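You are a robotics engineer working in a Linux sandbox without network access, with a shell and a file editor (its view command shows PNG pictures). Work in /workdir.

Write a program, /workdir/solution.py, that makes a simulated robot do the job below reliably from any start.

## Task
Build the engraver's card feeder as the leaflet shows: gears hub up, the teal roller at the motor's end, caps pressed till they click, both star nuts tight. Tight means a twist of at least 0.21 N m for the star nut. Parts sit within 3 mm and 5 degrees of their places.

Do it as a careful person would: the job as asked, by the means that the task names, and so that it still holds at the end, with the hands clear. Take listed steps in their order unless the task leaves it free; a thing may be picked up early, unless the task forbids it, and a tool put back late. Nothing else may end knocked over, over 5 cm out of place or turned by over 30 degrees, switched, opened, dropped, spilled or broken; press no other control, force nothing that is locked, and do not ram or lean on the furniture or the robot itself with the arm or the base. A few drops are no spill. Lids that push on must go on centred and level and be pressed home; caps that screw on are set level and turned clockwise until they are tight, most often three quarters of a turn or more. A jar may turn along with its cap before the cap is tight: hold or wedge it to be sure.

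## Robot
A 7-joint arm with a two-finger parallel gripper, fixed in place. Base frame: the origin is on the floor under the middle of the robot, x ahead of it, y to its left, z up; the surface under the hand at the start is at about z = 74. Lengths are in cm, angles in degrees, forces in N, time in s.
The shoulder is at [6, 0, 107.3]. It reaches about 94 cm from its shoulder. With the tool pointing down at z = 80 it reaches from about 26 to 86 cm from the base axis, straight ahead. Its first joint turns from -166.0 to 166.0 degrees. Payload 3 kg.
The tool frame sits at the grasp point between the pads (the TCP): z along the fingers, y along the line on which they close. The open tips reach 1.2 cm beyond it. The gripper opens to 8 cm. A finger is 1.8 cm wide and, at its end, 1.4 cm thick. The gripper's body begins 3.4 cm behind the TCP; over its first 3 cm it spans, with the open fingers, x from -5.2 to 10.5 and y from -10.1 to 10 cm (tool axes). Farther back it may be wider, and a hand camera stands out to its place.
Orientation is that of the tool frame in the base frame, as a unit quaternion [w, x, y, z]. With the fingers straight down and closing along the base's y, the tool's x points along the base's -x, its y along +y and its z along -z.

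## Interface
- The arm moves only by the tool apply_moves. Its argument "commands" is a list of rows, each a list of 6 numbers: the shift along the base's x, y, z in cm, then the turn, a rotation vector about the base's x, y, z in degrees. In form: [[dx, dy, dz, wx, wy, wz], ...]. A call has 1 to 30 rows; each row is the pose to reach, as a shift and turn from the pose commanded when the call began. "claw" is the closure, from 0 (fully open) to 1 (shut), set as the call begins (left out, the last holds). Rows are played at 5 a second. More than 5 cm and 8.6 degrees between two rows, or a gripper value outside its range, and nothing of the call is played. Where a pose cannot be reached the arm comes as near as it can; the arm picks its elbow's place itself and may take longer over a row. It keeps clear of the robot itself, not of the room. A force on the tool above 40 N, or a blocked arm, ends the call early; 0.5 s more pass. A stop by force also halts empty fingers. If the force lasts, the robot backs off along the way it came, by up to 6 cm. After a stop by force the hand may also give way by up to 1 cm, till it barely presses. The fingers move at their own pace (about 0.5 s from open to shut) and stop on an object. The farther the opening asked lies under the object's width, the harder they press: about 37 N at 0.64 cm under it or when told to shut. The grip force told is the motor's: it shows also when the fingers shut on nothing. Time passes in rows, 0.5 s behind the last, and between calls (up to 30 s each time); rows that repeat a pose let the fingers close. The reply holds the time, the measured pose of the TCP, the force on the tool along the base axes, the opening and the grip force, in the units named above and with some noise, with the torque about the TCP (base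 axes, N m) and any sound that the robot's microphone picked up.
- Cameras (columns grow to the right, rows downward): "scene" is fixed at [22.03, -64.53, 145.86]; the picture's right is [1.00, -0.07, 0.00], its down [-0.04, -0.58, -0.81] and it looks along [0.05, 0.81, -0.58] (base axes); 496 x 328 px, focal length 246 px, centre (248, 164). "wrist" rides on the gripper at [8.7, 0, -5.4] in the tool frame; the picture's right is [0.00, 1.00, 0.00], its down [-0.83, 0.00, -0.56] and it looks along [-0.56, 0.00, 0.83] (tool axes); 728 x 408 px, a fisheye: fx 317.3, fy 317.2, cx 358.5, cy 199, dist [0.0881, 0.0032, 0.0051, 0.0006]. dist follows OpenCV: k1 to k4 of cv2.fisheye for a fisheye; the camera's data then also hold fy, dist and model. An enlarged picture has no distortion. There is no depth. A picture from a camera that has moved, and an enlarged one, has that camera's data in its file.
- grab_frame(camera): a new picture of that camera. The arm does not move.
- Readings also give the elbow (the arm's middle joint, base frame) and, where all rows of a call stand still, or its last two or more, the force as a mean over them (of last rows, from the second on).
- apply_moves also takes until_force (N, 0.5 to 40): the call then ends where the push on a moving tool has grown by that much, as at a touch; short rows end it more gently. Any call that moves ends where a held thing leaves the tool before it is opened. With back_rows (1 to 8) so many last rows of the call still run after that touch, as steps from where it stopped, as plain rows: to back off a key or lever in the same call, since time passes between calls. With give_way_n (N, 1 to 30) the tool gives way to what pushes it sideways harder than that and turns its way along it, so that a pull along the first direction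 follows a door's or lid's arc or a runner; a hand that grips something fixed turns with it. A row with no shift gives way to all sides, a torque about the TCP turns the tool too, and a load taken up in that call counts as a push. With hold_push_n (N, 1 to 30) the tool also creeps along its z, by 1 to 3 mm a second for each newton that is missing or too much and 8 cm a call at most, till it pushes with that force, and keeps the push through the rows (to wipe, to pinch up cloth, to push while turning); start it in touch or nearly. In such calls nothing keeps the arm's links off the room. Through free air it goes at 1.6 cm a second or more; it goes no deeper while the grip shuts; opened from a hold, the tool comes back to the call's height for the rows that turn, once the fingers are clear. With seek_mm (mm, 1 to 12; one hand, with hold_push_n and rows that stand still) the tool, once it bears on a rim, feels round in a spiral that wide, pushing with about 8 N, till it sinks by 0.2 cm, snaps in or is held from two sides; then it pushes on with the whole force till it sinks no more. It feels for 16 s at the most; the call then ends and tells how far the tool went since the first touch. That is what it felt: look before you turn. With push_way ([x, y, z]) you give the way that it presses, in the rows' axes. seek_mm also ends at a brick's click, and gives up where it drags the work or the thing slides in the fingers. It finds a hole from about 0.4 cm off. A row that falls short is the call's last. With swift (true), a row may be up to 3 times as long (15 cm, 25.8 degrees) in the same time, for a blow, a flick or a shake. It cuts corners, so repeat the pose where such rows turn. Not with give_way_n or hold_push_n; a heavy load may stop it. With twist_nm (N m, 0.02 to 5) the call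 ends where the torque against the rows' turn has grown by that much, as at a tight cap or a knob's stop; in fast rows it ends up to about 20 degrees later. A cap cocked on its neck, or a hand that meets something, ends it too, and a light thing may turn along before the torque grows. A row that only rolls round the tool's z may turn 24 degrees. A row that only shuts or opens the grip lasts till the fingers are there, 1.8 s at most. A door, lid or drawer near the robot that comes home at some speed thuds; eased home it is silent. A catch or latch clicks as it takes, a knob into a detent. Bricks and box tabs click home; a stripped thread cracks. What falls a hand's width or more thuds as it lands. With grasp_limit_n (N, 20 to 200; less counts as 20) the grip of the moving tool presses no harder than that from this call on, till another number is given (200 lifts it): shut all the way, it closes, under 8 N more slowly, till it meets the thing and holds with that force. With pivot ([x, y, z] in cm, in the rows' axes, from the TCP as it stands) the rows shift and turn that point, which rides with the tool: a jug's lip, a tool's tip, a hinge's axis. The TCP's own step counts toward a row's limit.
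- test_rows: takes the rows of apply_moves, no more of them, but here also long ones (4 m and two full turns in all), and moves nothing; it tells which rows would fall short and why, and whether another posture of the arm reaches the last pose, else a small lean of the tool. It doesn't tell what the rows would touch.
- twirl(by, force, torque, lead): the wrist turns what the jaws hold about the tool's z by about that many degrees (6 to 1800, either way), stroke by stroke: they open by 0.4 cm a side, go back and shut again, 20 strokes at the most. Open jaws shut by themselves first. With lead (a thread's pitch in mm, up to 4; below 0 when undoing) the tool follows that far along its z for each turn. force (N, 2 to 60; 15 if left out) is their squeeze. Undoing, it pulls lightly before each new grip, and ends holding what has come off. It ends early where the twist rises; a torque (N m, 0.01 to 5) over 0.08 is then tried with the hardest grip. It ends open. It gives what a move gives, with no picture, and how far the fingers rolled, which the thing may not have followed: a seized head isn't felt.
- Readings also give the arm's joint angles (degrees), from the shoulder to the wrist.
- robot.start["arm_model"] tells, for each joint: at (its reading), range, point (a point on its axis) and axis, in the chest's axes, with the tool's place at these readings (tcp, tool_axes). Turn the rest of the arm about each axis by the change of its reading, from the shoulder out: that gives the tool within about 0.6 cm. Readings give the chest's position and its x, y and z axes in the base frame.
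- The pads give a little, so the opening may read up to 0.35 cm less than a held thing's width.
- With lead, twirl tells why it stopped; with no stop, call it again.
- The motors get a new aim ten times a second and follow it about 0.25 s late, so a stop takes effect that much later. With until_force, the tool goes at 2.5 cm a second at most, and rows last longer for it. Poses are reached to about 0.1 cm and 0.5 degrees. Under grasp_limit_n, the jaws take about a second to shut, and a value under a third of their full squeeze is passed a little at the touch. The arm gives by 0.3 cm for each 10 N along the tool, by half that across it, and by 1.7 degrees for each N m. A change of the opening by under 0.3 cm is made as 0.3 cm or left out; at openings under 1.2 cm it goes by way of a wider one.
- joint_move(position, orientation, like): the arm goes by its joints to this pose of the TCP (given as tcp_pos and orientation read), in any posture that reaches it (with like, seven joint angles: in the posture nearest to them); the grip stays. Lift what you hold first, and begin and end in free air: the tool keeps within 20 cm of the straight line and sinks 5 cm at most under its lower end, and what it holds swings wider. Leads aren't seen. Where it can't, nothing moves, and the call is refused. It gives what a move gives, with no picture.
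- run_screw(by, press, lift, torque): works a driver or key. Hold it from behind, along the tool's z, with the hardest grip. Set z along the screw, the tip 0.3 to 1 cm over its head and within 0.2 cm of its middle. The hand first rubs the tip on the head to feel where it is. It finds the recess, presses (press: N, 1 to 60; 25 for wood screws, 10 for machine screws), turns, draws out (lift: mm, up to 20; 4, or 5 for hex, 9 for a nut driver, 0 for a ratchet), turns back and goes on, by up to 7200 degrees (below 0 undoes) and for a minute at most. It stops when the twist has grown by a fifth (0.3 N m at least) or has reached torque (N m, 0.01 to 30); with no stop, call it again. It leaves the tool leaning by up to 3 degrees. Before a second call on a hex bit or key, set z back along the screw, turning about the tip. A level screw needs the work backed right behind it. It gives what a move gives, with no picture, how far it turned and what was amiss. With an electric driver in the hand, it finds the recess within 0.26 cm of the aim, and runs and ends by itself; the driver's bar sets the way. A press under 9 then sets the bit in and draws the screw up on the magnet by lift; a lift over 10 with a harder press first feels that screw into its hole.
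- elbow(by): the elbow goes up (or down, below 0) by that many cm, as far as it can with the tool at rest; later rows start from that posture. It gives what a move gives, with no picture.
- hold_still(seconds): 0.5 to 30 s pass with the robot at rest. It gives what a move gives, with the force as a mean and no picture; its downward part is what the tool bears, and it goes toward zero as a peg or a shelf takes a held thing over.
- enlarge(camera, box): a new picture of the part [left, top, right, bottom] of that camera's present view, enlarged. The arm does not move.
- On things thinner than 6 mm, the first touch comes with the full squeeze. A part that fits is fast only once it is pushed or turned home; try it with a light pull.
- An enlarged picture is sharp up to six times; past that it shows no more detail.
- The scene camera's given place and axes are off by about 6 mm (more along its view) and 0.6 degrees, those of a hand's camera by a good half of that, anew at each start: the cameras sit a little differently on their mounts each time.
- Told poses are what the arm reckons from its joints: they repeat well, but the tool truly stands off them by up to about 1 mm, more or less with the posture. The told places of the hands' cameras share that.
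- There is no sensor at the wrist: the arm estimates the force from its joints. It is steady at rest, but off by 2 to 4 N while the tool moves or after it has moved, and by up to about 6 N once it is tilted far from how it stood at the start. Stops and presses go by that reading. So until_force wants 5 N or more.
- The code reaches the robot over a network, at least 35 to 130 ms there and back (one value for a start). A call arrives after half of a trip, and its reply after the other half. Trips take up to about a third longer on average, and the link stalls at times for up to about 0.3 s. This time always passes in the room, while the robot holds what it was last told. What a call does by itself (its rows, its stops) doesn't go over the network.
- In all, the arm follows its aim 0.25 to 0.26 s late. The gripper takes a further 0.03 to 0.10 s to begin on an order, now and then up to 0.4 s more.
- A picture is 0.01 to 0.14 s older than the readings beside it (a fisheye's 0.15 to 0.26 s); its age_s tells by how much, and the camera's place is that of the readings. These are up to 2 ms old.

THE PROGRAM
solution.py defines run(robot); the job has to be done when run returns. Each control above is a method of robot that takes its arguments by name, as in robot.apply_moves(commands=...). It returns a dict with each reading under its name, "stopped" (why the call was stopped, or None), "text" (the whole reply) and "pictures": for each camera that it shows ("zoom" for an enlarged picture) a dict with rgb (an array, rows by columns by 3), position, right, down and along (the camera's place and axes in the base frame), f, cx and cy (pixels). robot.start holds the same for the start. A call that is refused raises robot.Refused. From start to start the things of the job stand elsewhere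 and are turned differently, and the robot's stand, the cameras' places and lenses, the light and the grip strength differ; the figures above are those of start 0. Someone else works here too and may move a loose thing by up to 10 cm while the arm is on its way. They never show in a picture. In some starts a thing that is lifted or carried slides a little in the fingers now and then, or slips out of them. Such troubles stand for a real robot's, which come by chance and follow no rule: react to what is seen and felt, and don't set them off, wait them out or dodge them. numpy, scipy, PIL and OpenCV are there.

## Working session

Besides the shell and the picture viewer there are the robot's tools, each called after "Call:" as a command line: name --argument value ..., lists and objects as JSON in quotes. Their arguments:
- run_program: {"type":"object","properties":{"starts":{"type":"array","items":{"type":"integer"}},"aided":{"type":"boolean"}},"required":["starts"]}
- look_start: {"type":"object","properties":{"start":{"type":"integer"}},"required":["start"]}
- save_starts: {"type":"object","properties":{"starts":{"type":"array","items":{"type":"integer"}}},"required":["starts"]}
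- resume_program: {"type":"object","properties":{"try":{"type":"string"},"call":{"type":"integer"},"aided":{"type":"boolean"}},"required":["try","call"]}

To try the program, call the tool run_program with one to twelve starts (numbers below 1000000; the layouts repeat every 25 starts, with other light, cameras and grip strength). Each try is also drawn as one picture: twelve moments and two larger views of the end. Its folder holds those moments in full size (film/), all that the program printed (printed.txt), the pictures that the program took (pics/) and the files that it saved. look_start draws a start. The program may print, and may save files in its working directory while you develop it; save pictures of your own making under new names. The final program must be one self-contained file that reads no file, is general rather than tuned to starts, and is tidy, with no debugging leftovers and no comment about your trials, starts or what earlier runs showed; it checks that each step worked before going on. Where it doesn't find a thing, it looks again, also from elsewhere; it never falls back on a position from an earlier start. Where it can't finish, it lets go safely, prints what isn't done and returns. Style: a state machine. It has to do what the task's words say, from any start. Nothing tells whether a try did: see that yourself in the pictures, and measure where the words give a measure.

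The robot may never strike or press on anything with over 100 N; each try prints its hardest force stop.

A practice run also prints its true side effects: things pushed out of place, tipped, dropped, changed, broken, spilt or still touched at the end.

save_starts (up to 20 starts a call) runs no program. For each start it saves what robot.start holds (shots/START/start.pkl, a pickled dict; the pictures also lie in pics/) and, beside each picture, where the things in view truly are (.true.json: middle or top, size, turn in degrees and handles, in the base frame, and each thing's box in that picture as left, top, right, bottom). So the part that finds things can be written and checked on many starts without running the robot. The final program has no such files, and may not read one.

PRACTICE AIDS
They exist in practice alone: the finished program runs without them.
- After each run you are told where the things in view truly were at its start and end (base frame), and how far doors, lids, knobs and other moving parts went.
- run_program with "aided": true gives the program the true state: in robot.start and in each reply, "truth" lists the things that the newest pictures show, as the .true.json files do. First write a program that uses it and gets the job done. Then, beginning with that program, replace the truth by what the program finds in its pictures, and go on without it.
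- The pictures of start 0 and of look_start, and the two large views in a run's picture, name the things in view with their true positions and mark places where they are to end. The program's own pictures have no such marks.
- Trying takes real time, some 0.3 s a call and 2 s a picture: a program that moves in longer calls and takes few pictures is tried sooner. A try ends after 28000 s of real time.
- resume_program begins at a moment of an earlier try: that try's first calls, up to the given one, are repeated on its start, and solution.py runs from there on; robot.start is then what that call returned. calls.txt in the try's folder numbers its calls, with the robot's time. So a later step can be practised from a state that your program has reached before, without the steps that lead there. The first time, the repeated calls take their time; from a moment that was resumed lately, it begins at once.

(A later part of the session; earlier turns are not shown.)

```bash
cd /workdir; cat src/b_vision.py
```

```text
# ---------------------------------------------------------------- pictures and model fitting

def camera_pose(picture):
    axes = np.array([picture["right"], picture["down"], picture["along"]], float).T
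    return pose(picture["position"], Rotation.from_matrix(axes).as_rotvec(degrees=True))


class View:
    """An enlarged wrist picture, where it was taken from, and the things known to stand in the way."""

    def __init__(self, picture, mount_error=np.eye(4), screens=()):
        self.rgb = np.ascontiguousarray(picture["rgb"])
        self.smooth = cv2.GaussianBlur(self.rgb.astype(np.float32), (0, 0), 0.9)
        self.focal, self.centre = picture["f"], np.array([picture["cx"], picture["cy"]])
        self.told = camera_pose(picture)
        self.pose = self.told @ mount_error
        self.screens = list(screens)
        self.slope_maps = {}

    def pixels(self, points):
        local = mapped(inverse(self.pose), points)
        return self.centre + self.focal * local[..., :2] / np.maximum(local[..., 2:], 0.1)

    def inside(self, pixels, margin=4):
        return ((pixels > margin) & (pixels < np.array(self.rgb.shape[1::-1]) - 1 - margin)).all(-1)

    def sees(self, points):
        seen = self.inside(self.pixels(points))
        for thing in self.screens:
            back = inverse(thing.pose)
            seen &= ~hidden(mapped(back, place_of(self.pose)), mapped(back, points), thing.shape.solids)
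        return seen

    def scale(self, point):
        """Pixels per cm at this point."""
        return self.focal / max(1.0, mapped(inverse(self.pose), point)[2])

    def edges(self, shape, at):
        """The edge points that would show if the shape stood there, with tangents, in its own frame."""
        eye = mapped(inverse(at), place_of(self.pose))
        points, tangents = shape.edges(eye)
        seen = ~hidden(eye, points, shape.solids) & self.sees(mapped(at, points))
        return points[seen], tangents[seen]

    def normals(self, at, points, tangents):
        pixels = self.pixels(mapped(at, points))
        along = unit(self.pixels(mapped(at, points + 0.01 * tangents)) - pixels)
        return pixels, np.stack([-along[..., 1], along[..., 0]], -1)

    def find_edges(self, pixels, normals, reach):
        """How far along each normal the most likely edge lies, and how distinct it is (0 to 1)."""
        steps = np.arange(-reach - 1, reach + 1.01, 0.5)
        along = np.c_[normals[:, 1], -normals[:, 0]]
        profile = 0
        for aside in (-1.5, 0, 1.5):
            spots = ((pixels + aside * along)[:, None] + steps[:, None] * normals[:, None]).astype(np.float32)
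            profile = profile + cv2.remap(self.smooth, spots, None, cv2.INTER_CUBIC, borderMode=cv2.BORDER_REPLICATE) / 3
        slope = np.linalg.norm(profile[:, 2:] - profile[:, :-2], axis=2)
        before, here, after, steps = slope[:, :-2], slope[:, 1:-1], slope[:, 2:], steps[2:-2]
        merit = np.sqrt(here) * (here > before) * (here >= after) * np.exp(-(steps / reach) ** 2)
        best = np.arange(len(pixels)), merit.argmax(1)
        bend = np.minimum(before[best] - 2 * here[best] + after[best], -1e-6)
        offset = steps[best[1]] + np.clip(0.25 * (before[best] - after[best]) / bend, -0.5, 0.5)
        return offset, np.clip((here[best] - 1.5) / 4, 0, 1) * (merit[best] > 0)

    def slopes(self, sigma):
        sigma = round(max(0.8, sigma) * 2) / 2
        if sigma not in self.slope_maps:
            image = cv2.GaussianBlur(self.smooth, (0, 0), sigma)
            self.slope_maps[sigma] = [cv2.Sobel(image, -1, *order) * (sigma / 8) for order in ((1, 0), (0, 1))]
        return self.slope_maps[sigma]

    def best_shift(self, shape, at, shifts, blur):
        """Which of the shifts (base axes) lays the shape's edges best on those of the picture blurred by so many cm.

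        Gives the merit and the shifted pose.
        """
        points, tangents = self.edges(shape, at)
        normals = self.normals(at, points, tangents)[1]
        right, down = self.slopes(blur * self.scale(place_of(at)))
        pixels = self.pixels(mapped(at, points) + shifts[:, None])
        column, row = np.moveaxis(np.clip(np.round(pixels), 0, np.array(self.rgb.shape[1::-1]) - 1).astype(int), -1, 0)
        across = np.linalg.norm(right[row, column] * normals[:, :1] + down[row, column] * normals[:, 1:], axis=-1)
        merits = (np.sqrt(across) * self.inside(pixels)).sum(1) / max(len(points), 30)
        return merits.max(), shifted(at, shifts[merits.argmax()])

    def search(self, shape, starts, plane, span, step, spread, tries=3):
        """The best fit from any of the starts, each shifted by up to span within the plane of two axes."""
        ranked = [self.best_shift(shape, at, grid(span, step) @ plane, 0.6 * step) for at in starts]
        best = Thing(shape, starts[0], 0.0)
        for _, at in sorted(ranked, key=lambda pair: -pair[0])[:tries]:
            at = self.best_shift(shape, at, grid(step, step / 3) @ plane, 0.2 * step)[1]
            best = max(best, self.fit(shape, at, spread, 0.6 * step), key=lambda thing: thing.score)
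            if best.score > 0.85:
                break
        return best

    def fit(self, shape, start, spread, reach=0.2):
        """Moves the shape from start onto the picture's edges, which are sought within reach (cm).

        spread tells how far it may shift along and turn about its own axes. The score of the
        result is the share of its edges that were found in their places.
        """
        at, score = start, 0.0
        stiffness = np.diag(1 / np.array(spread, float) ** 2)
        widest = max(3.0, reach * self.scale(place_of(start)))
        for window in list(np.geomspace(widest, 3, 5)) + [3, 3]:
            points, tangents = self.edges(shape, at)
            if len(points) < 20:
                return Thing(shape, start, 0.0)
            pixels, normals = self.normals(at, points, tangents)
            offset, weight = self.find_edges(pixels, normals, window)
            score = float(np.mean(weight * (np.abs(offset) < 1.2)))
            nudges = [at @ pose(step[:3], step[3:]) for step in 0.01 * np.eye(6)]
            effect = np.array([((self.pixels(mapped(n, points)) - pixels) * normals).sum(1) / 0.01 for n in nudges])
            so_far = inverse(start) @ at
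            pull = stiffness @ np.r_[place_of(so_far), turn_of(so_far)]
            step = np.zeros(6)
            for _ in range(8):
                trust = weight / (1 + ((offset - step @ effect) / max(0.4, window / 4)) ** 2)
                step = np.linalg.solve((effect * trust) @ effect.T + stiffness, (effect * trust) @ offset - pull)
            at = at @ pose(step[:3], step[3:])
        return Thing(shape, at, score)


LEVEL = np.eye(3)[:2]


def grid(span, step):
    ticks = np.arange(-round(span / step), round(span / step) + 1) * step
    return np.stack(np.meshgrid(ticks, ticks), -1).reshape(-1, 2)


def solve_mount_error(views, fits):
    """The camera's error on its mount that makes the chassis stand still and level in all the views."""
    seen = [inverse(view.pose) @ thing.pose for view, thing in zip(views, fits)]

    def misfit(values):
        mount, chassis = pose(values[:3], values[3:6]), fits[0].pose @ pose(values[6:9], values[9:])
        errors = [inverse(chassis) @ view.told @ mount @ local for view, local in zip(views, seen)]
        return np.concatenate([np.r_[place_of(e) / 0.03, turn_of(e) / 0.07] for e in errors]
                              + [values[:6] / 0.35, np.degrees(chassis[:2, 2]) / 0.1, [(chassis[2, 3] - TABLE_Z) / 0.1]])

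    values = least_squares(misfit, np.zeros(12), loss="soft_l1", f_scale=2.0).x
    return pose(values[:3], values[3:6]), fits[0].pose @ pose(values[6:9], values[9:])


# ---------------------------------------------------------------- finding things by their colours

HUES = {"red": (345, 369), "orange": (9, 27), "yellow": (33, 60), "green": (85, 152), "teal": (152, 195), "navy": (205, 250)}
TABLE_RGB = np.array([118.0, 134.0, 158.0])


def table_colour(views):
    """The table's colour in this light: it is the bluest of the large plain surfaces."""
    pixels = np.concatenate([view.smooth[::6, ::6].reshape(-1, 3) for view in views]) + 2
    blueness = np.log(pixels[:, 2] / pixels[:, 0])
    plain = (blueness < 0.65) & (pixels[:, 1] > 40)
    low, high = np.percentile(blueness[plain], (78, 92))
    return np.median(pixels[plain & (blueness >= low) & (blueness <= high)], 0)


def colour_masks(rgb, table):
    """Which pixels have each of the kit's colours, once the light is evened out by the table's colour."""
    rgb = (cv2.GaussianBlur(rgb.astype(np.float32), (0, 0), 0.7) + 2) * (TABLE_RGB / table).astype(np.float32)
    hue, saturation, value = cv2.split(cv2.cvtColor(rgb / 255, cv2.COLOR_RGB2HSV))
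    masks = {name: ((hue - low) % 360 < high - low) & (saturation > (0.3 if name == "green" else 0.47)) & (value > 0.12)
             for name, (low, high) in HUES.items()}
    plain = ~np.any(list(masks.values()), 0)
    brightness = rgb[..., 1] / TABLE_RGB[1]
    blueness = np.log(rgb[..., 2] / rgb[..., 0]) - np.log(TABLE_RGB[2] / TABLE_RGB[0])
    masks["dark"] = plain & (brightness < 0.62) & ((blueness < -0.15) | (brightness < 0.3))
    masks["table"] = plain & ~masks["dark"] & (blueness > -0.19) & (brightness < 1.55)
    masks["pale"] = plain & ~masks["dark"] & ~masks["table"]
    return masks


class TopView:
    """Pictures redrawn as a plan of the level plane at height z, with a mask for each colour."""

    def __init__(self, views, table, middle, half, cell, z):
        self.cell, self.z = cell, z
        self.origin = np.array(middle[:2], float) - half
        ticks = np.arange(0, 2 * half, cell)
        points = np.stack(np.broadcast_arrays(self.origin[0] + ticks, self.origin[1] + ticks[:, None], z), -1)
        self.rgb = np.zeros(points.shape, np.uint8)
        nearest = np.full(points.shape[:2], np.inf)
        for view in views:
            coarse = points[::4, ::4]
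            seen = view.sees(coarse.reshape(-1, 3)).reshape(coarse.shape[:2]).astype(np.uint8)
            seen = cv2.resize(cv2.erode(seen, np.ones((3, 3))), None, fx=4, fy=4, interpolation=cv2.INTER_NEAREST)
            pixels = view.pixels(points).astype(np.float32)
            off_centre = np.abs(pixels[..., 0] - view.centre[0])
            better = (seen[:len(ticks), :len(ticks)] > 0) & (off_centre < nearest)
            image = cv2.GaussianBlur(view.rgb, (0, 0), max(0.3, 0.4 * cell * view.scale((*middle[:2], z))))
            self.rgb[better] = cv2.remap(image, pixels, None, cv2.INTER_LINEAR)[better]
            nearest[better] = off_centre[better]
        self.seen = np.isfinite(nearest)
        self.rgb[~self.seen] = table
        self.masks = {name: mask & self.seen for name, mask in colour_masks(self.rgb, table).items()}
        small = cv2.resize(self.rgb, None, fx=cell / 0.6, fy=cell / 0.6, interpolation=cv2.INTER_AREA)
        ground = cv2.resize(cv2.medianBlur(small, 9), self.rgb.shape[1::-1]).astype(np.float32)
        self.masks["metal"] = np.abs(np.log((self.rgb + 2.0) / (ground + 2))).max(-1) > 0.2

    def place(self, row, column):
        return np.r_[self.origin + self.cell * np.array([column, row]), self.z]

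    def spots(self, colour, radius):
        """Places where a patch of this colour and about this radius stands on the table."""
        def share(mask, inner, outer):
            ticks = np.arange(-int(outer / self.cell), int(outer / self.cell) + 1) * self.cell
            distance = np.hypot(ticks, ticks[:, None])
            kernel = ((distance >= inner) & (distance <= outer)).astype(np.float32)
            return cv2.filter2D(mask.astype(np.float32), -1, kernel / kernel.sum())

        mask = self.masks[colour]
        merit = share(mask, 0, radius + 0.2) - share(mask, radius + 0.8, radius + 1.6)
        merit = cv2.GaussianBlur(merit, (0, 0), 0.3 / self.cell)
        on_table = share(self.masks["table"], radius + 0.8, radius + 2.5) > 0.4
        peaks = (merit == cv2.dilate(merit, np.ones((int(2 / self.cell) | 1,) * 2))) & (merit > 0.17) & on_table
        return [self.place(*peak) for peak in np.argwhere(peaks)]

    def match(self, patches, yaws):
        """Where a pattern of weighted patches (mask, rectangles, weight) fits best, and how well (up to 1)."""
        reach = max(np.hypot(max(abs(r[0]), abs(r[1])), max(abs(r[2]), abs(r[3]))) for _, rs, _ in patches for r in rs)
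        ticks = np.arange(-int(reach / self.cell), int(reach / self.cell) + 1) * self.cell
        offsets = np.stack(np.broadcast_arrays(ticks, ticks[:, None], 0.0), -1)
        best = -np.inf, None
        for yaw in yaws:
            x, y, _ = np.moveaxis(mapped(upright((0, 0, 0), -yaw), offsets), -1, 0)
            merit = 0
            for mask, rectangles, weight in patches:
                kernel = np.any([(x >= x0) & (x <= x1) & (y >= y0) & (y <= y1) for x0, x1, y0, y1 in rectangles], 0)
                merit = merit + cv2.filter2D(mask.astype(np.float32), -1, (weight * kernel / kernel.sum()).astype(np.float32),
                                             borderType=cv2.BORDER_CONSTANT)
            peak = np.unravel_index(merit.argmax(), merit.shape)
            if merit[peak] > best[0]:
                best = merit[peak], upright(self.place(*peak), yaw)
        return best[1], best[0] / sum(max(weight, 0) for _, _, weight in patches)


def border(half_x, half_y, gap, width):
    x0, y0, x1, y1 = half_x + gap, half_y + gap, half_x + gap + width, half_y + gap + width
    return [(-x1, -x0, -y1, y1), (x0, x1, -y1, y1), (-x1, x1, -y1, -y0), (-x1, x1, y0, y1)]


def match_finely(plan, patches, first_yaw, last_yaw):
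    rough, _ = plan.match(patches, np.arange(first_yaw, last_yaw, 8))
    return plan.match(patches, yaw_of(rough) + np.arange(-5, 6, 1))


def spot_chassis(views, table, middle, half):
    plan = TopView(views, table, middle, half, 0.5, TABLE_Z + 1.2)
    solid = plan.seen & ~plan.masks["table"]
    motor = (MOTOR.low[0], MOTOR.high[0], MOTOR.low[1], MOTOR.high[1])
    patches = [(solid, [(-11, 11, -6.2, 6.2)], 1.0), (plan.masks["table"], border(11, 6.2, 0.2, 1.5), 1.0),
               (plan.masks["dark"], [motor], 0.3), (plan.masks["pale"], [(-2, 11, 2.5, 6.2)], 0.3)]
    at, merit = match_finely(plan, patches, 0, 360)
    return Thing(CHASSIS, raised(at, TABLE_Z - plan.z), merit) if merit > 0.65 else None


def spot_leaflet(views, table, middle, outward):
    """The leaflet near this place, facing about against the outward direction."""
    plan = TopView(views, table, middle, 45, 0.5, TABLE_Z + 0.7)
    bare = plan.masks["table"]
    patches = [(plan.masks["pale"], [(0, 2.5, -21, 21)], 1.0), (bare, [(-2.5, -0.2, -21, 21)], 1.0),
               (bare, [(-1, 1.5, -25, -22)], 0.4), (bare, [(-1, 1.5, 22, 25)], 0.4)]
    at, merit = match_finely(plan, patches, outward - 56, outward + 57)
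    return Thing(LEAFLET, raised(at, TABLE_Z - plan.z) @ pose(turn=(0, -LEAFLET_SLOPE, 0)), merit) if merit > 0.76 else None


def spot_plate(plan, shape):
    mask, half = plan.masks[shape.colour], shape.width / 2
    if mask.sum() * plan.cell ** 2 < 8 * shape.width:
        return None
    patches = [(mask, [(-10.2, 10.2, -half, half)], 1.0), (mask, border(10.2, half, 0.2, 1.2), -1.0)]
    at, merit = match_finely(plan, patches, 0, 180)
    return Thing(shape, raised(at, -shape.height), merit) if merit > 0.6 else None


def fit_flat(view, shape, near, spread):
    """Fits a large thing that lies level within about 1.5 cm and 4 degrees of a pose."""
    starts = [near @ upright((0, 0, 0), turn) for turn in np.arange(-4, 4.1, 0.8)]
    return view.search(shape, starts, LEVEL, 1.6, 0.16, spread, tries=6)


def find_plate(views, table, shape, middle, half):
    """The deck or the bar, on its rest or on the table, whichever way round it lies."""
    found = []
    for height in (REST.height, 0.0):
        spot = spot_plate(TopView(views, table, middle, half, 0.4, TABLE_Z + height + shape.height), shape)
        if spot:
            view = max(views, key=lambda v: v.sees(spot.skin()).mean() * v.scale(spot.middle()) ** 0.1)
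            found += [fit_flat(view, shape, spot.pose @ upright((0, 0, 0), turn), (1, 1, 0.1, 0.3, 0.3, 5))
                      for turn in range(0, 360, 540 - shape.period)]
    return max((thing for thing in found if thing.score > 0.5), key=lambda thing: thing.score, default=None)


def colour_share(view, masks, thing):
    """How much of the side of the thing that faces the camera has the colour it should have."""
    if thing.shape.colour == "metal":
        return 1.0
    body = thing.shape.solids[0]
    points = np.concatenate([ring(0.85 * body.radius, z)[0] for z in (body.bottom, body.top)])
    pixels = view.pixels(mapped(thing.pose, points))
    column, row = pixels[view.inside(pixels)].astype(int).T
    return float(np.mean(masks[thing.shape.colour][row, column])) if len(row) else 0.0


def fit_standing(view, shape, place):
    """Fits a small part that stands upright on the table near this place."""
    starts = [upright((*place[:2], TABLE_Z), yaw) for yaw in np.arange(0, shape.period or 1, 10)]
    return view.search(shape, starts, LEVEL, 1.0, 0.14, (1, 1, 0.07, 0.1, 0.1, 10 if shape.period else 0.01), tries=1)


def find_small_parts(view, table, middle, half):
    plan = TopView([view], table, middle, half, 0.15, TABLE_Z + 1.2)
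    masks = colour_masks(view.rgb, table)
    found = []
    for shape in sorted(SMALL_PARTS, key=lambda shape: shape.colour == "metal"):
        for spot in plan.spots(shape.colour, shape.width / 2):
            if all(apart(pose(spot), thing.pose) > 1.5 or thing.score < 0.9 for thing in found):
                thing = fit_standing(view, shape, spot)
                thing.score *= min(1.0, colour_share(view, masks, thing) / 0.6)
                if thing.score > 0.72 and view.sees(thing.skin()).mean() > 0.5:
                    found.append(thing)
    return distinct(found)


def distinct(things):
    """The best seen of the things that share a place."""
    kept = []
    for thing in sorted(things, key=lambda thing: -thing.score):
        if all(apart(thing.pose, other.pose) > 1.5 for other in kept):
            kept.append(thing)
    return kept


def fit_held(view, shape, expected):
    """Fits the part between the jaws, where it may have slid or swung. Its y axis is the one they close along."""
    spread = (0.5, 0.04, 0.5, 0.3, 5, 0.5 if shape in PLATES else 8 if shape.period else 0.01)
    best = view.fit(shape, expected, spread, 0.12)
    if best.score < 0.8:
        middle = pose((0, 0, shape.height / 2))
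        starts = [expected @ middle @ pose(turn=(0, swing, 0)) @ inverse(middle) for swing in range(-30, 31, 5)]
        slid = view.search(shape, starts, expected[:3, [0, 2]].T, 1.0, 0.08, spread, tries=5)
        best = max(best, slid, key=lambda thing: thing.score)
    return best
```

```bash
cd /workdir; cat src/c_arm.py
```

```text
# ---------------------------------------------------------------- the hand and the room it needs

SHOULDER = np.array([6.0, 0.0, 107.3])
TIP = 1.2                        # finger tips beyond the TCP
FULL_OPENING = 8.0
TWISTS = (-88.0, 182.0)          # headings against the arm's azimuth that the last joint allows


def hand(place, heading, pitch=0.0):
    """A tool pose with the fingers down. At heading 0 the camera is on the -x side; a positive pitch lifts it."""
    return upright(place, heading) @ pose(turn=(0, 180 + pitch, 0))


def heading_of(tool):
    return np.degrees(np.arctan2(-tool[0, 1], tool[1, 1]))


def azimuth_of(place):
    return np.degrees(np.arctan2(place[1] - SHOULDER[1], place[0] - SHOULDER[0]))


def radius_of(place):
    return np.linalg.norm(place[:2] - SHOULDER[:2])


def polar(radius, azimuth, z):
    return np.r_[SHOULDER[:2] + radius * np.array([np.cos(np.radians(azimuth)), np.sin(np.radians(azimuth))]), z]


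def twist_of(tool):
    return wrapped(heading_of(tool) - azimuth_of(place_of(tool)) - np.mean(TWISTS)) + np.mean(TWISTS)


def reachable(tool):
    along = tool[:3, 2]
    to_shoulder = SHOULDER - (place_of(tool) - 21.04 * along)
    stretch = np.linalg.norm(to_shoulder - 8.8 * unit(to_shoulder - (to_shoulder @ along) * along))
    return stretch < 70.7 and radius_of(place_of(tool)) > 27 and TWISTS[0] <= twist_of(tool) <= TWISTS[1]


@lru_cache(maxsize=None)
def fingers(opening):
    inner = opening / 2
    layers = ((0.93, 1.4, -0.9, TIP), (1.0, 2.0, -1.7, -0.9), (1.07, 2.65, -3.4, -1.7))
    boxes = [Box((-half, low, top), (half, low + thick, bottom))
             for half, thick, top, bottom in layers for low in (inner, -inner - thick)]
    return Shape("fingers", "dark", 0, opening, boxes, [])


HAND_BODY = [Box((-2.2, -10.2, -6), (2.2, 10.2, -3.4)), Box((-3.2, -10.2, -13), (3.2, 10.2, -6)),
             Box((-5.2, -1.7, -13), (-2, 1.7, -4.3)), Box((2, -2.6, -13), (10.6, 2.6, -4.7)),
             Box((-6, -6, -26), (6, 6, -13))]


def lift_needed(tool, solids, points, beside, below=0.2):
    """How far the tool must rise for boxes that ride with it to clear the points by these margins."""
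    local, margin = mapped(inverse(tool), points), np.array([beside, beside, below])
    lift = 0.0
    for box in solids:
        high_enough = local[points[:, 2] > lowest(tool, [box]) - beside - below]
        enter, leave = slab_span(high_enough, -tool[2, :3], box.low - margin, box.high + margin)
        enter, leave = enter.max(1), leave.min(1)
        lift = leave[enter < leave].max(initial=lift)
    return lift


def lowest(tool, solids):
    """The height of the lowest corner of boxes that ride with the tool."""
    up = tool[2, :3]
    return tool[2, 3] + min(np.minimum(up * box.low, up * box.high).sum() for box in solids)


def step_to(start, end):
    """The shift and the turn from one pose to another, as a row."""
    return np.r_[place_of(end) - place_of(start), turn_of(end @ inverse(start))]


def stepped(start, step):
    return pose(place_of(start) + step[:3], step[3:]) @ shifted(start, -place_of(start))


def between(start, end, share):
    """A pose on the way from start to end, which leads round the robot and within the wrist's range."""
    ends = np.array([(radius_of(place_of(p)), azimuth_of(place_of(p)), p[2, 3], twist_of(p)) for p in (start, end)])
    radius, azimuth, z, twist = ends[0] + share * (ends[1] - ends[0])
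    first, last = (upright((0, 0, 0), -heading_of(p)) @ shifted(p, -place_of(p)) for p in (start, end))
    return upright(polar(radius, azimuth, z), azimuth + twist) @ stepped(first, share * step_to(first, last))


def in_steps(corners, step, turn_step=7.5):
    """Poses along the corners, without the first, evenly spaced by at most the two steps."""
    legs = [step_to(a, b) for a, b in zip(corners, corners[1:])]
    marks = np.cumsum([0] + [max(np.linalg.norm(leg[:3]) / step, np.linalg.norm(leg[3:]) / turn_step, 1e-6) for leg in legs])
    spots = np.interp(np.linspace(0, marks[-1], int(np.ceil(marks[-1])) + 1)[1:-1], marks, np.arange(len(marks)))
    return [stepped(corners[int(spot)], spot % 1 * legs[int(spot)]) for spot in spots] + [corners[-1]]


class Arm:
    """The robot's controls, in terms of tool poses."""

    def __init__(self, robot):
        self.robot = robot
        self.note(robot.start)
        self.aim = self.tool                    # the commanded pose, from which rows are counted
        self.lens = robot.start["pictures"]["wrist"]
        self.mount = inverse(self.tool) @ camera_pose(self.lens)
        self.mount_error = np.eye(4)

    def note(self, reply):
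        w, x, y, z = reply["orientation"]
        self.tool = pose(reply["tcp_pos"], Rotation.from_quat([x, y, z, w]).as_rotvec(degrees=True))
        self.opening = reply["width"]
        self.reply = reply
        self.steady = False

    def follow(self, path, **options):
        """Plays the poses as rows. Tells whether the tool got to the last one."""
        for first in range(0, len(path), 22):
            chunk = path[first:first + 22]
            self.note(self.robot.apply_moves(commands=[step_to(self.aim, p).tolist() for p in chunk], **options))
            left = step_to(self.tool, chunk[-1])
            if self.reply["stopped"] or np.linalg.norm(left[:3]) > 1.5 or np.linalg.norm(left[3:]) > 3:
                self.aim = self.tool
                return False
            under_load = np.linalg.norm(self.reply["contact_force"]) > 5
            self.aim = stepped(chunk[-1], (0.0 if under_load else -0.4) * left)
        return True

    def move(self, target, step=3.0, **options):
        return self.follow(in_steps([self.aim, target], step), **options)

    def jaws(self, opening, **options):
        self.follow([self.aim], claw=float(np.clip(1 - opening / FULL_OPENING, 0, 1)), **options)

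    def aimed(self, point, distance, heading, pitch=0.0):
        """The tool pose that puts the point in the middle of the camera's view, at this distance."""
        tool = hand((0, 0, 0), heading, pitch)
        return shifted(tool, point - mapped(tool @ self.mount, (0, 0, distance)))

    def look(self, points, screens=()):
        """An enlarged picture that just takes in the points."""
        if not self.steady:
            self.note(self.robot.hold_still(seconds=0.5))
            self.steady = True
        local = mapped(inverse(self.tool @ self.mount), points)
        flat = np.clip(local[:, :2] / np.maximum(local[:, 2:], 1.0), (-0.8, -0.75), (0.8, 0.75))
        middle, half = (flat.min(0) + flat.max(0)) / 2, max(0.55 * np.ptp(flat, axis=0).max(), 0.17)
        lens = self.lens
        matrix = np.array([[lens["f"], 0, lens["cx"]], [0, lens["fy"], lens["cy"]], [0, 0, 1]], float)
        ends = cv2.fisheye.distortPoints(np.array([[middle - (half, 0), middle + (half, 0)]]), matrix, np.array(lens["dist"], float))[0]
        row = np.clip(ends[:, 1].mean(), 10, lens["rgb"].shape[0] - 11)
        reply = self.robot.enlarge(camera="wrist", box=[int(ends[0, 0]), int(row - 8), int(ends[1, 0]), int(row + 8)])
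        own = Thing(fingers(round(self.opening, 1)), self.tool)
        return View(reply["pictures"]["zoom"], self.mount_error, [own, *screens])


# ---------------------------------------------------------------- what is on the bench, and ways past it

@dataclass(eq=False)
class Hold:
    """A part between the jaws, and its pose in the tool's frame."""
    shape: Shape
    local: np.ndarray

    def solids(self):
        corners = mapped(self.local, self.shape.skin)
        return [Box(tuple(corners.min(0)), tuple(corners.max(0)))]

    def tool_for(self, at):
        return at @ inverse(self.local)


class Bench:
    def __init__(self):
        self.chassis = self.leaflet = self.rest = None
        self.loose = []          # things that lie on the table
        self.fitted = []         # jobs whose parts sit on the chassis

    def seat(self, job):
        return self.chassis.pose @ pose((job.x, job.y, job.z))

    def on_chassis(self):
        return [Thing(job.shape, self.seat(job)) for job in self.fitted]

    def fixtures(self):
        return [thing for thing in (self.chassis, self.leaflet) if thing]

    def obstacles(self, but=None):
        things = self.fixtures() + ([self.rest] if self.rest else []) + self.on_chassis() + self.loose
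        return np.concatenate([np.zeros((0, 3))] + [thing.skin() for thing in things if thing is not but])

    def route(self, start, end, solids, low):
        """Corners of a way from start to end that passes over whatever stands between."""
        points = self.obstacles()
        length = np.linalg.norm(place_of(end) - place_of(start)) / 1.5 + abs(twist_of(end) - twist_of(start)) / 7
        way = [between(start, end, share) for share in np.linspace(0, 1, int(length) + 2)]
        if low:
            way = [raised(p, min(start[2, 3], end[2, 3]) - p[2, 3]) for p in way]
        lifts = np.array([lift_needed(p, solids, nearby(points, p), 1.2, 0.55) for p in way])
        lifts[[0, -1]] = np.maximum(lifts[[0, -1]], (start[2, 3] - way[0][2, 3], end[2, 3] - way[-1][2, 3]))
        steps = np.abs(np.arange(len(way))[:, None] - np.arange(len(way)))
        lifts = (lifts - 1.5 * np.maximum(steps - 1, 0)).max(1)
        return [start] + [raised(p, lift) for p, lift in zip(way, lifts)] + [end]

    def grasps(self, thing):
        """Tool poses in which the jaws can take the thing where it lies, the best first."""
        shape = thing.shape
        points = nearby(self.obstacles(thing), thing.pose, 28)
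        solids = fingers(gap_for(shape)).solids + HAND_BODY
        headings = yaw_of(thing.pose) + np.arange(0, 360, min(shape.period, 180) or 10)
        offsets = (2.8, -2.8, 7.9, -7.9) if shape in PLATES else (0.0,)
        options = []
        for pitch in (0, -7, 7, -14, 14, -21, 21, -28, 28, 36):
            for heading, offset in product(headings, offsets):
                tool = hand(mapped(thing.pose, (offset, 0, shape.grip_z + TIP)), heading, pitch)
                tool = raised(tool, max(0.0, TABLE_Z + 0.2 - lowest(tool, solids[:2])))
                if reachable(tool) and lowest(tool, HAND_BODY) > TABLE_Z + 0.7:
                    room = next((m for m in (1.2, 0.8, 0.5, 0.25, 0.05) if not lift_needed(tool, solids, points, m)), 0)
                    cost = abs(pitch) / 7 + abs(offset) / 3 + abs(twist_of(tool) - 20) / 150 - 2 * room
                    options += [(cost, tool)] if room else []
            if len(options) > 12:
                break
        return [tool for _, tool in sorted(options, key=lambda option: option[0])]

    def placing(self, job, hold):
        """The best pose for the held part on its pin, as near to its seat as the hand allows, or None."""
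        seat = self.seat(job)
        points = nearby(self.obstacles(), seat)
        solids = fingers(round(job.shape.width + RELEASE_GAP, 1)).solids + HAND_BODY
        highest = 0.0 if job.shape in (CAP, STAR_NUT) else job.pin_top - job.z - 0.45
        options = []
        for turn in range(0, 360, job.shape.period if job.shape in PLATES else 5):
            at = seat @ upright((0, 0, 0), turn)
            tool = hold.tool_for(at)
            if reachable(tool) and reachable(raised(tool, 8)):
                for room in (0.6, 0.4, 0.25, 0.12):
                    lift = lift_needed(tool, solids, points, room)
                    cost = 0.3 * lift + 0.25 / room + ((twist_of(tool) - 40) / 200) ** 2
                    options += [(cost, raised(at, lift))] if lift <= highest else []
        return min(options, key=lambda option: option[0])[1] if options else None


def nearby(points, at, reach=22.0):
    return points[np.linalg.norm(points[:, :2] - at[:2, 3], axis=1) < reach]


RELEASE_GAP = 0.6


def gap_for(shape):
    """The opening with which the jaws come down round a part."""
    return round(min(shape.width + 1.4, FULL_OPENING), 1)
```

```bash
cd /workdir; cat src/d_main.py; cat tmp/dev.py; cat tmp/x2.py; cat tmp/off.py; cat tmp/ov.py
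```

```text
# ---------------------------------------------------------------- the job

CARRY_HEIGHT = 3.0       # of a carried part over the table
SURVEY_Z = 113.0


class State(Enum):
    SURVEY = auto()      # find the chassis and the leaflet
    CALIBRATE = auto()   # find the camera's error on its mount, then the loose parts
    CHOOSE = auto()      # pick the part for the next step of the leaflet
    SEARCH = auto()      # look for a part that is not where it was
    LOCATE = auto()      # look at the part from close by
    GRASP = auto()
    CARRY = auto()
    ALIGN = auto()       # measure the chassis and the held part from over the pin
    THREAD = auto()      # lower the part onto its pin
    PRESS = auto()       # click a cap home
    TIGHTEN = auto()     # screw a star nut tight
    RELEASE = auto()
    CHECK = auto()       # see that the part sits in its place
    FINISH = auto()


class Builder:
    def __init__(self, robot):
        self.arm, self.bench = Arm(robot), Bench()
        self.todo = leaflet_jobs()
        self.views = []                          # of the last sweep over the table
        self.part = self.hold = self.target = None
        self.last_place = None                   # where the wanted part was last known to be
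        self.visits = Counter()                  # of each state, since the last part was fitted

    @property
    def job(self):
        return self.todo[0]

    def run(self):
        state = State.SURVEY
        while state:
            state = self.step(state)

    def step(self, state):
        self.visits[state] += 1
        if self.visits[state] > 6:
            return State.FINISH
        return getattr(self, state.name.lower())()

    # ---- moving and looking

    def travel(self, target, opening=None):
        width = max(opening or 0, self.arm.opening)
        solids = fingers(round(width, 1)).solids + HAND_BODY + (self.hold.solids() if self.hold else [])
        corners = self.bench.route(self.arm.aim, target, solids, low=self.hold is not None)
        options = {} if opening is None else {"claw": 1 - opening / FULL_OPENING}
        return self.arm.follow(in_steps(corners, 3.0 if self.hold else 4.5), **options)

    def rise_to(self, z):
        return self.arm.move(raised(self.arm.aim, max(0.0, z - self.arm.aim[2, 3])))

    def sweep(self, offset):
        azimuths = np.arange(-45, 106, 30) + offset
        if azimuth_of(place_of(self.arm.tool)) > azimuths.mean():
            azimuths = azimuths[::-1]
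        self.rise_to(SURVEY_Z)
        self.views = []
        for azimuth in azimuths:
            self.travel(hand(polar(48, azimuth, SURVEY_Z), azimuth), FULL_OPENING)
            self.views.append(self.arm.look([polar(35, azimuth, TABLE_Z), polar(93, azimuth, TABLE_Z)]))

    def take_stock(self, views, middle, half):
        """Puts what these views show in place of what was thought to lie there."""
        bench, table = self.bench, table_colour(views)
        found = []
        for view in views:
            view.screens += bench.fixtures()
            found += find_small_parts(view, table, *((middle, half) if len(views) == 1 else (mapped(view.pose, (0, 0, 52)), 38)))
        wanted = [job.shape for job in self.todo]
        plates = [find_plate(views, table, shape, middle, half + 10) for shape in PLATES if shape in wanted]
        found = distinct(found) + [thing for thing in plates if thing]

        def outdated(thing):
            if thing.shape in PLATES and any(other.shape is thing.shape for other in found):
                return True
            in_view = np.abs(thing.pose[:2, 3] - middle[:2]).max() < half - 3 and any(view.sees(thing.skin()).mean() > 0.9 for view in views)
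            return in_view or any(apart(thing.pose, other.pose) < 1.5 for other in found)

        bench.loose = [thing for thing in bench.loose if not outdated(thing)] + found
        return found

    def still_holding(self):
        if self.arm.opening > self.job.shape.width - 0.6:
            return True
        self.hold, self.last_place = None, place_of(self.arm.tool)
        return False

    # ---- the states

    def survey(self):
        self.sweep((0, -12, 12)[(self.visits[State.SURVEY] - 1) % 3])
        bench, table = self.bench, table_colour(self.views)
        bench.chassis = spot_chassis(self.views, table, (35, 15), 75)
        if bench.chassis is None:
            return State.SURVEY
        middle = place_of(bench.chassis.pose)
        bench.leaflet = spot_leaflet(self.views, table, middle, azimuth_of(middle))
        return State.CALIBRATE if bench.leaflet or self.visits[State.SURVEY] > 2 else State.SURVEY

    def calibrate(self):
        bench, arm = self.bench, self.arm
        views, fits = [], []
        for twist, pitch in ((-60, 10), (0, 28), (70, 10), (150, 20)):
            middle = mapped(bench.chassis.pose, (0, 0, 2.5))
            self.travel(arm.aimed(middle, 30, azimuth_of(middle) + twist, pitch))
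            view = arm.look(bench.chassis.skin())
            fit = fit_flat(view, CHASSIS, bench.chassis.pose, (1, 1, 0.5, 0.5, 0.5, 5))
            if fit.score > 0.7:
                views.append(view)
                fits.append(fit)
        if len(fits) < 3:
            return State.SURVEY
        arm.mount_error, bench.chassis.pose = solve_mount_error(views, fits)
        for view in self.views:
            view.pose = view.told @ arm.mount_error
        self.take_stock(self.views, np.array([35, 15]), 70)
        plates = [thing for shape in PLATES for thing in bench.loose if thing.shape is shape]
        if len(plates) == 2:
            side = np.sign(mapped(inverse(plates[0].pose), place_of(plates[1].pose))[1])
            bench.rest = Thing(REST, upright((*plates[0].pose[:2, 3], TABLE_Z), yaw_of(plates[0].pose) + 90 - 90 * side))
        return State.CHOOSE

    def choose(self):
        if not self.todo:
            return State.FINISH
        parts = [thing for thing in self.bench.loose if thing.shape is self.job.shape]
        if not parts:
            return State.SEARCH
        self.part = min(parts, key=lambda thing: apart(thing.pose, self.bench.chassis.pose))
        return State.LOCATE

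    def search(self):
        arm = self.arm
        if self.last_place is None:
            self.sweep((12, -12, 0)[self.visits[State.SEARCH] % 3])
            self.take_stock(self.views, np.array([35, 15]), 70)
        else:
            middle, self.last_place = np.r_[self.last_place[:2], TABLE_Z], None
            self.travel(arm.aimed(middle, 34, azimuth_of(middle), 10), FULL_OPENING)
            self.take_stock([arm.look(middle + ring(22, 0)[0])], middle, 22)
        return State.CHOOSE

    def best_grasp(self):
        grasps = self.bench.grasps(self.part)
        fitting = (g for g in grasps[:8] if self.bench.placing(self.job, hold_in(g, self.part)) is not None)
        return next(fitting, grasps[0])

    def locate(self):
        shape, middle = self.job.shape, self.part.middle()
        height, half = (17, 13) if shape in PLATES else (8, 6)
        self.travel(raised(self.bench.grasps(self.part)[0], height), FULL_OPENING)
        found = self.take_stock([self.arm.look(middle + ring(half, 0)[0])], middle, half + 3)
        found = [thing for thing in found if thing.shape is shape and apart(thing.pose, self.part.pose) < 3]
        if not found:
            self.bench.loose = [thing for thing in self.bench.loose if thing is not self.part]
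            self.last_place = middle
            return State.SEARCH
        self.part = found[0]
        return State.GRASP

    def grasp(self):
        arm, shape = self.arm, self.job.shape
        grasp = self.best_grasp()
        if self.travel(raised(grasp, CARRY_HEIGHT), gap_for(shape)) and arm.move(grasp, 0.8, until_force=12):
            arm.jaws(0)
            if -0.4 < arm.opening - shape.width < 0.25:
                self.hold = hold_in(arm.tool, self.part)
                self.bench.loose.remove(self.part)
                arm.move(raised(arm.aim, CARRY_HEIGHT), 1.5)
                return State.CARRY
            arm.jaws(gap_for(shape))
        self.rise_to(grasp[2, 3] + CARRY_HEIGHT)
        return State.LOCATE

    def hover(self):
        """The tool pose that holds the part over its pin and over all the others."""
        z = self.bench.chassis.pose[2, 3] + max(self.job.pin_top + 1.8, POST_TOP + 0.8)
        return self.hold.tool_for(raised(self.target, z - self.target[2, 3]))

    def carry(self):
        if not self.still_holding():
            return State.SEARCH
        self.target = self.bench.placing(self.job, self.hold)
        tool = self.hover()
        if self.job.shape in PLATES:
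            tool = raised(tool @ pose((0, 7, 0)), 3)
        self.travel(tool)
        return State.ALIGN if self.still_holding() else State.SEARCH

    def align(self):
        bench, arm, job = self.bench, self.arm, self.job
        held = Thing(job.shape, arm.tool @ self.hold.local)
        view = arm.look(bench.chassis.skin(), bench.on_chassis() + [held])
        chassis = view.fit(CHASSIS, bench.chassis.pose, (1, 1, 0.05, 0.1, 0.1, 3), 0.15)
        view = arm.look(held.skin())
        held = fit_held(view, job.shape, arm.tool @ self.hold.local)
        if not self.still_holding():
            return State.SEARCH
        if min(chassis.score, held.score) < 0.6:
            return State.FINISH
        bench.chassis.pose = chassis.pose
        self.hold.local = inverse(arm.tool) @ held.pose
        self.target = bench.placing(job, self.hold)
        return State.THREAD

    def thread(self):
        bench, arm, job = self.bench, self.arm, self.job
        end = self.hold.tool_for(self.target)
        entry = bench.chassis.pose[2, 3] + job.pin_top - self.target[2, 3]
        self.travel(self.hover())
        arm.move(raised(end, entry + 0.4), 1.5, until_force=12)
        entered = arm.move(raised(end, max(entry - 0.5, 0.1)), 0.15, until_force=10)
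        if not self.still_holding():
            return State.SEARCH
        if job.shape is CAP:
            return State.PRESS
        if job.shape is STAR_NUT:
            return State.TIGHTEN
        if not entered:
            self.rise_to(self.hover()[2, 3])
            return State.CARRY
        arm.move(raised(end, 0.1), 0.4, until_force=10)
        return State.RELEASE

    def press(self):
        return State.RELEASE

    def tighten(self):
        return State.RELEASE

    def release(self):
        self.arm.jaws(self.job.shape.width + RELEASE_GAP)
        self.hold = None
        self.rise_to(self.bench.chassis.pose[2, 3] + POST_TOP + 1.5 + TIP)
        return State.CHECK

    def check(self):
        bench, arm, job = self.bench, self.arm, self.job
        arm.jaws(FULL_OPENING)
        seated = Thing(job.shape, raised(self.target, bench.seat(job)[2, 3] - self.target[2, 3]))
        view = arm.look(np.r_[seated.skin(), seated.middle() + ring(3, 0)[0]], bench.on_chassis() + [bench.chassis])
        view.fit(job.shape, seated.pose, (0.1, 0.1, 0.5, 2, 2, 5 if job.shape.period else 0.01), 0.15)
        bench.fitted.append(self.todo.pop(0))
        self.visits.clear()
        return State.CHOOSE

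    def finish(self):
        self.arm.move(raised(self.arm.aim, 10))


def hold_in(tool, thing):
    """How the thing sits once the jaws have closed on it and drawn it to their middle."""
    at = thing.pose
    turn = heading_of(tool) - yaw_of(at)
    at = at @ upright((0, 0, 0), wrapped(turn, 180) if thing.shape in PLATES else turn)
    local = inverse(tool) @ at
    local[1, 3] = 0
    return Hold(thing.shape, local)


def run(robot):
    Builder(robot).run()


# ================= dev
import pickle as _pk, time as _time
_N=[0]; _LAST=[None]; _B=[None]; _VERB=True
def _f(p): return f"[{p[0,3]:.2f} {p[1,3]:.2f} {p[2,3]:.2f}] yaw {yaw_of(p):.1f} lean {lean_of(p):.1f}"
_look=Arm.look
def look(self,points,screens=()):
    v=_look(self,points,screens); _N[0]+=1; v.n=_N[0]; return v
Arm.look=look
def _overlay(view,things,name):
    im=view.rgb[:,:,::-1].copy()
    for t in things:
        pts,tan=view.edges(t.shape,t.pose)
        if len(pts)==0: continue
        px,nm=view.normals(t.pose,pts,tan); off,w=view.find_edges(px,nm,3)
        for p,o,ww in zip(px,off,w): cv2.circle(im,(int(p[0]*16),int(p[1]*16)),20,(0,255,0) if ww>.5 and abs(o)<1.2 else (255,0,255),-1,cv2.LINE_AA,4)
    cv2.putText(im,f"{view.n} {name} "+" ".join(f"{t.score:.2f}" for t in things),(5,22),0,.7,(0,255,255),2)
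    cv2.imwrite(f"ov_{view.n:03d}_{name}.jpg",im,[1,85])
_depth=[0]
def _wrap(fn,name):
    def w(*a,**k):
        _depth[0]+=1
        try: r=fn(*a,**k)
        finally: _depth[0]-=1
        if _depth[0]==0:
            view=a[0][0] if isinstance(a[0],list) else a[0]
            ts=r if isinstance(r,list) else [r] if r else []
            if not isinstance(a[0],list) or len(a[0])==1: _overlay(view,ts,name)
            if name=='small' and len(ts)>4: pass
            elif name=='small': print(f"   v{view.n} small",", ".join(f"{t.shape.name[:7]} {t.score:.2f}" for t in ts))
            else:
                for t in ts:
                    b=_B[0]; rel=''
                    if name=='held': rel=' local '+str(np.round(place_of(inverse(b.arm.tool)@t.pose),3))+' exp '+str(np.round(place_of(inverse(b.arm.tool)@a[2]),3))
                    elif name=='fit': rel=' moved '+str(np.round(place_of(inverse(a[2])@t.pose),3))+str(np.round(turn_of(inverse(a[2])@t.pose),2))
                    print(f"   v{view.n} {name} {t.shape.name} {t.score:.2f} {_f(t.pose)}{rel}")
        return r
    return w
View.fit=_wrap(View.fit,'fit'); fit_flat=_wrap(fit_flat,'flat'); fit_held=_wrap(fit_held,'held'); find_small_parts=_wrap(find_small_parts,'small'); find_plate=_wrap(find_plate,'plate')
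class _Spy:
    def __init__(s,r): s.r=r; s.start=r.start; s.Refused=r.Refused; s.n=0
    def __getattr__(s,name):
        def call(**k):
            r=getattr(s.r,name)(**k); s.n+=1
            if name not in('enlarge','hold_still','grab_frame','test_rows'):
                known=('t','tcp_pos','orientation','contact_force','wrist_torque','width','grip_force','joint angles','elbow','chest position','chest axes','pictures','text','truth','stopped','arm_model')
                ex={a:b for a,b in r.items() if a not in known and 'joints allow' not in a and not a.startswith('stopped') and a!='mean force'}
                o={a:(round(b,2) if isinstance(b,float) else b) for a,b in k.items() if a!='commands'}
                if _VERB or ex or r['stopped']:
                    q=r['joint angles']
                    print(f"  c{s.n} t{r['t']:.0f} {name[:5]} {len(k.get('commands',[]))} {o} -> {r['tcp_pos']} F{r['contact_force']} w{r['width']} g{r['grip_force']} q3 {q[2]:.0f} q7 {q[6]:.0f}",(r['stopped'] or '')[:70],ex or '')
            return r
        return call
def _snap(b,state,n):
    sh=lambda t:None if t is None else (t.shape.name,t.pose,t.score)
    d=dict(state=state.name,call=n,mount=b.arm.mount,err=b.arm.mount_error,lens={k:v for k,v in b.arm.lens.items() if k!='rgb'},chassis=sh(b.bench.chassis),leaflet=sh(b.bench.leaflet),rest=sh(b.bench.rest),loose=[sh(t) for t in b.bench.loose],done=len(b.bench.fitted),n=_N[0])
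    _pk.dump(d,open(f'snap_{n:04d}.pkl','wb'))
_RESUME=None; _STOP=99
def run(robot):
    spy=_Spy(robot); state=State.SURVEY
    if _RESUME:
        d=_pk.loads(bytes.fromhex(_RESUME)); S={s.name:s for s in (*SMALL_PARTS,*PLATES,CHASSIS,REST,LEAFLET)}
        un=lambda t:None if t is None else Thing(S[t[0]],t[1],t[2])
        spy.start=dict(robot.start,pictures={'wrist':dict(d['lens'],rgb=np.zeros((408,728,3)))}); spy.n=d['call']; _N[0]=d['n']
    b=Builder(spy); _B[0]=b
    import atexit; atexit.register(lambda: print(".\n"*1500))
    if _RESUME:
        b.arm.mount=d['mount']; b.arm.mount_error=d['err']; b.bench.chassis=un(d['chassis']); b.bench.leaflet=un(d['leaflet']); b.bench.rest=un(d['rest']); b.bench.loose=[un(t) for t in d['loose']]
        b.bench.fitted=b.todo[:d['done']]; b.todo=b.todo[d['done']:]; state=State.CHOOSE
    while state:
        if state is State.CHOOSE:
            _snap(b,state,spy.n)
            if len(b.bench.fitted)>=_STOP: return
        print(f"{state.name} {b.job.shape.name if b.todo and state is State.CHOOSE else ''} c{spy.n}",end=' | ' if state.name in('CHOOSE','GRASP','CARRY','THREAD','RELEASE') and not _VERB else '\n' if _VERB else ' ')
        prev=state; state=b.step(state)
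        if prev is State.CALIBRATE:
            print('mount',np.round(place_of(b.arm.mount_error),3),np.round(turn_of(b.arm.mount_error),3),'chassis',_f(b.bench.chassis.pose),'leaflet',b.bench.leaflet and (_f(b.bench.leaflet.pose),b.bench.leaflet.score))
            print('loose',len(b.bench.loose),[(t.shape.name,np.round(place_of(t.pose),1).tolist()) for t in b.bench.loose])
def _press(self):
    arm=self.arm; end=self.hold.tool_for(self.target)
    print('seat tcp z',end[2,3])
    for k in range(8):
        ok=arm.move(raised(arm.aim,-0.2),0.2)
        print('   TEXT',[l for l in arm.reply['text'].split('\n') if 'sound' in l.lower() or 'hear' in l.lower() or 'click' in l.lower()])
        if abs(arm.reply['contact_force'][2])>30: break
    return State.RELEASE
Builder.press=_press
def _tighten(self):
    arm=self.arm; end=self.hold.tool_for(self.target)
    print('seat tcp z',end[2,3],'heading',heading_of(arm.tool))
    arm.move(raised(end,0),0.15,until_force=8)
    for k in range(3):
        arm.note(arm.robot.twirl(by=360,force=20,torque=0.3,lead=1.25)); arm.aim=arm.tool
        print('   TEXT',arm.reply['text'][:500].replace('\n',' | '),'heading',heading_of(arm.tool))
    return State.RELEASE
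Builder.tighten=_tighten
import sys,json,glob,pickle,time; sys.path.insert(0,'/workdir'); sys.path.insert(0,'/workdir/tmp')
from solution import *
import solution as S
from mont import mont
def pics(run):
    out=[]
    for f in sorted(glob.glob(f'/workdir/runs/{run}/pics/*zoom*.png')):
        out.append(f)
    return out
def pic(run,n):
    f=pics(run)[n-1]; d=json.load(open(f[:-4]+'.json')); d['rgb']=cv2.imread(f)[:,:,::-1].copy(); return d
def snap(run,i=0):
    return pickle.load(open(sorted(glob.glob(f'/workdir/runs/{run}/snap_*.pkl'))[i],'rb'))
import sys,glob,cv2; sys.path.insert(0,'tmp')
from mont import mont
d=sys.argv[1]; sc=float(sys.argv[2]); ims=[]
for n in sys.argv[3:]:
    for f in sorted(glob.glob(f'runs/{d}/ov_{int(n):03d}_*.jpg'))[:1]: ims.append(cv2.resize(cv2.imread(f),None,fx=sc,fy=sc,interpolation=cv2.INTER_AREA))
cv2.imwrite('tmp/a.png',mont(ims,min(len(ims),int(1800/728/sc))))
```

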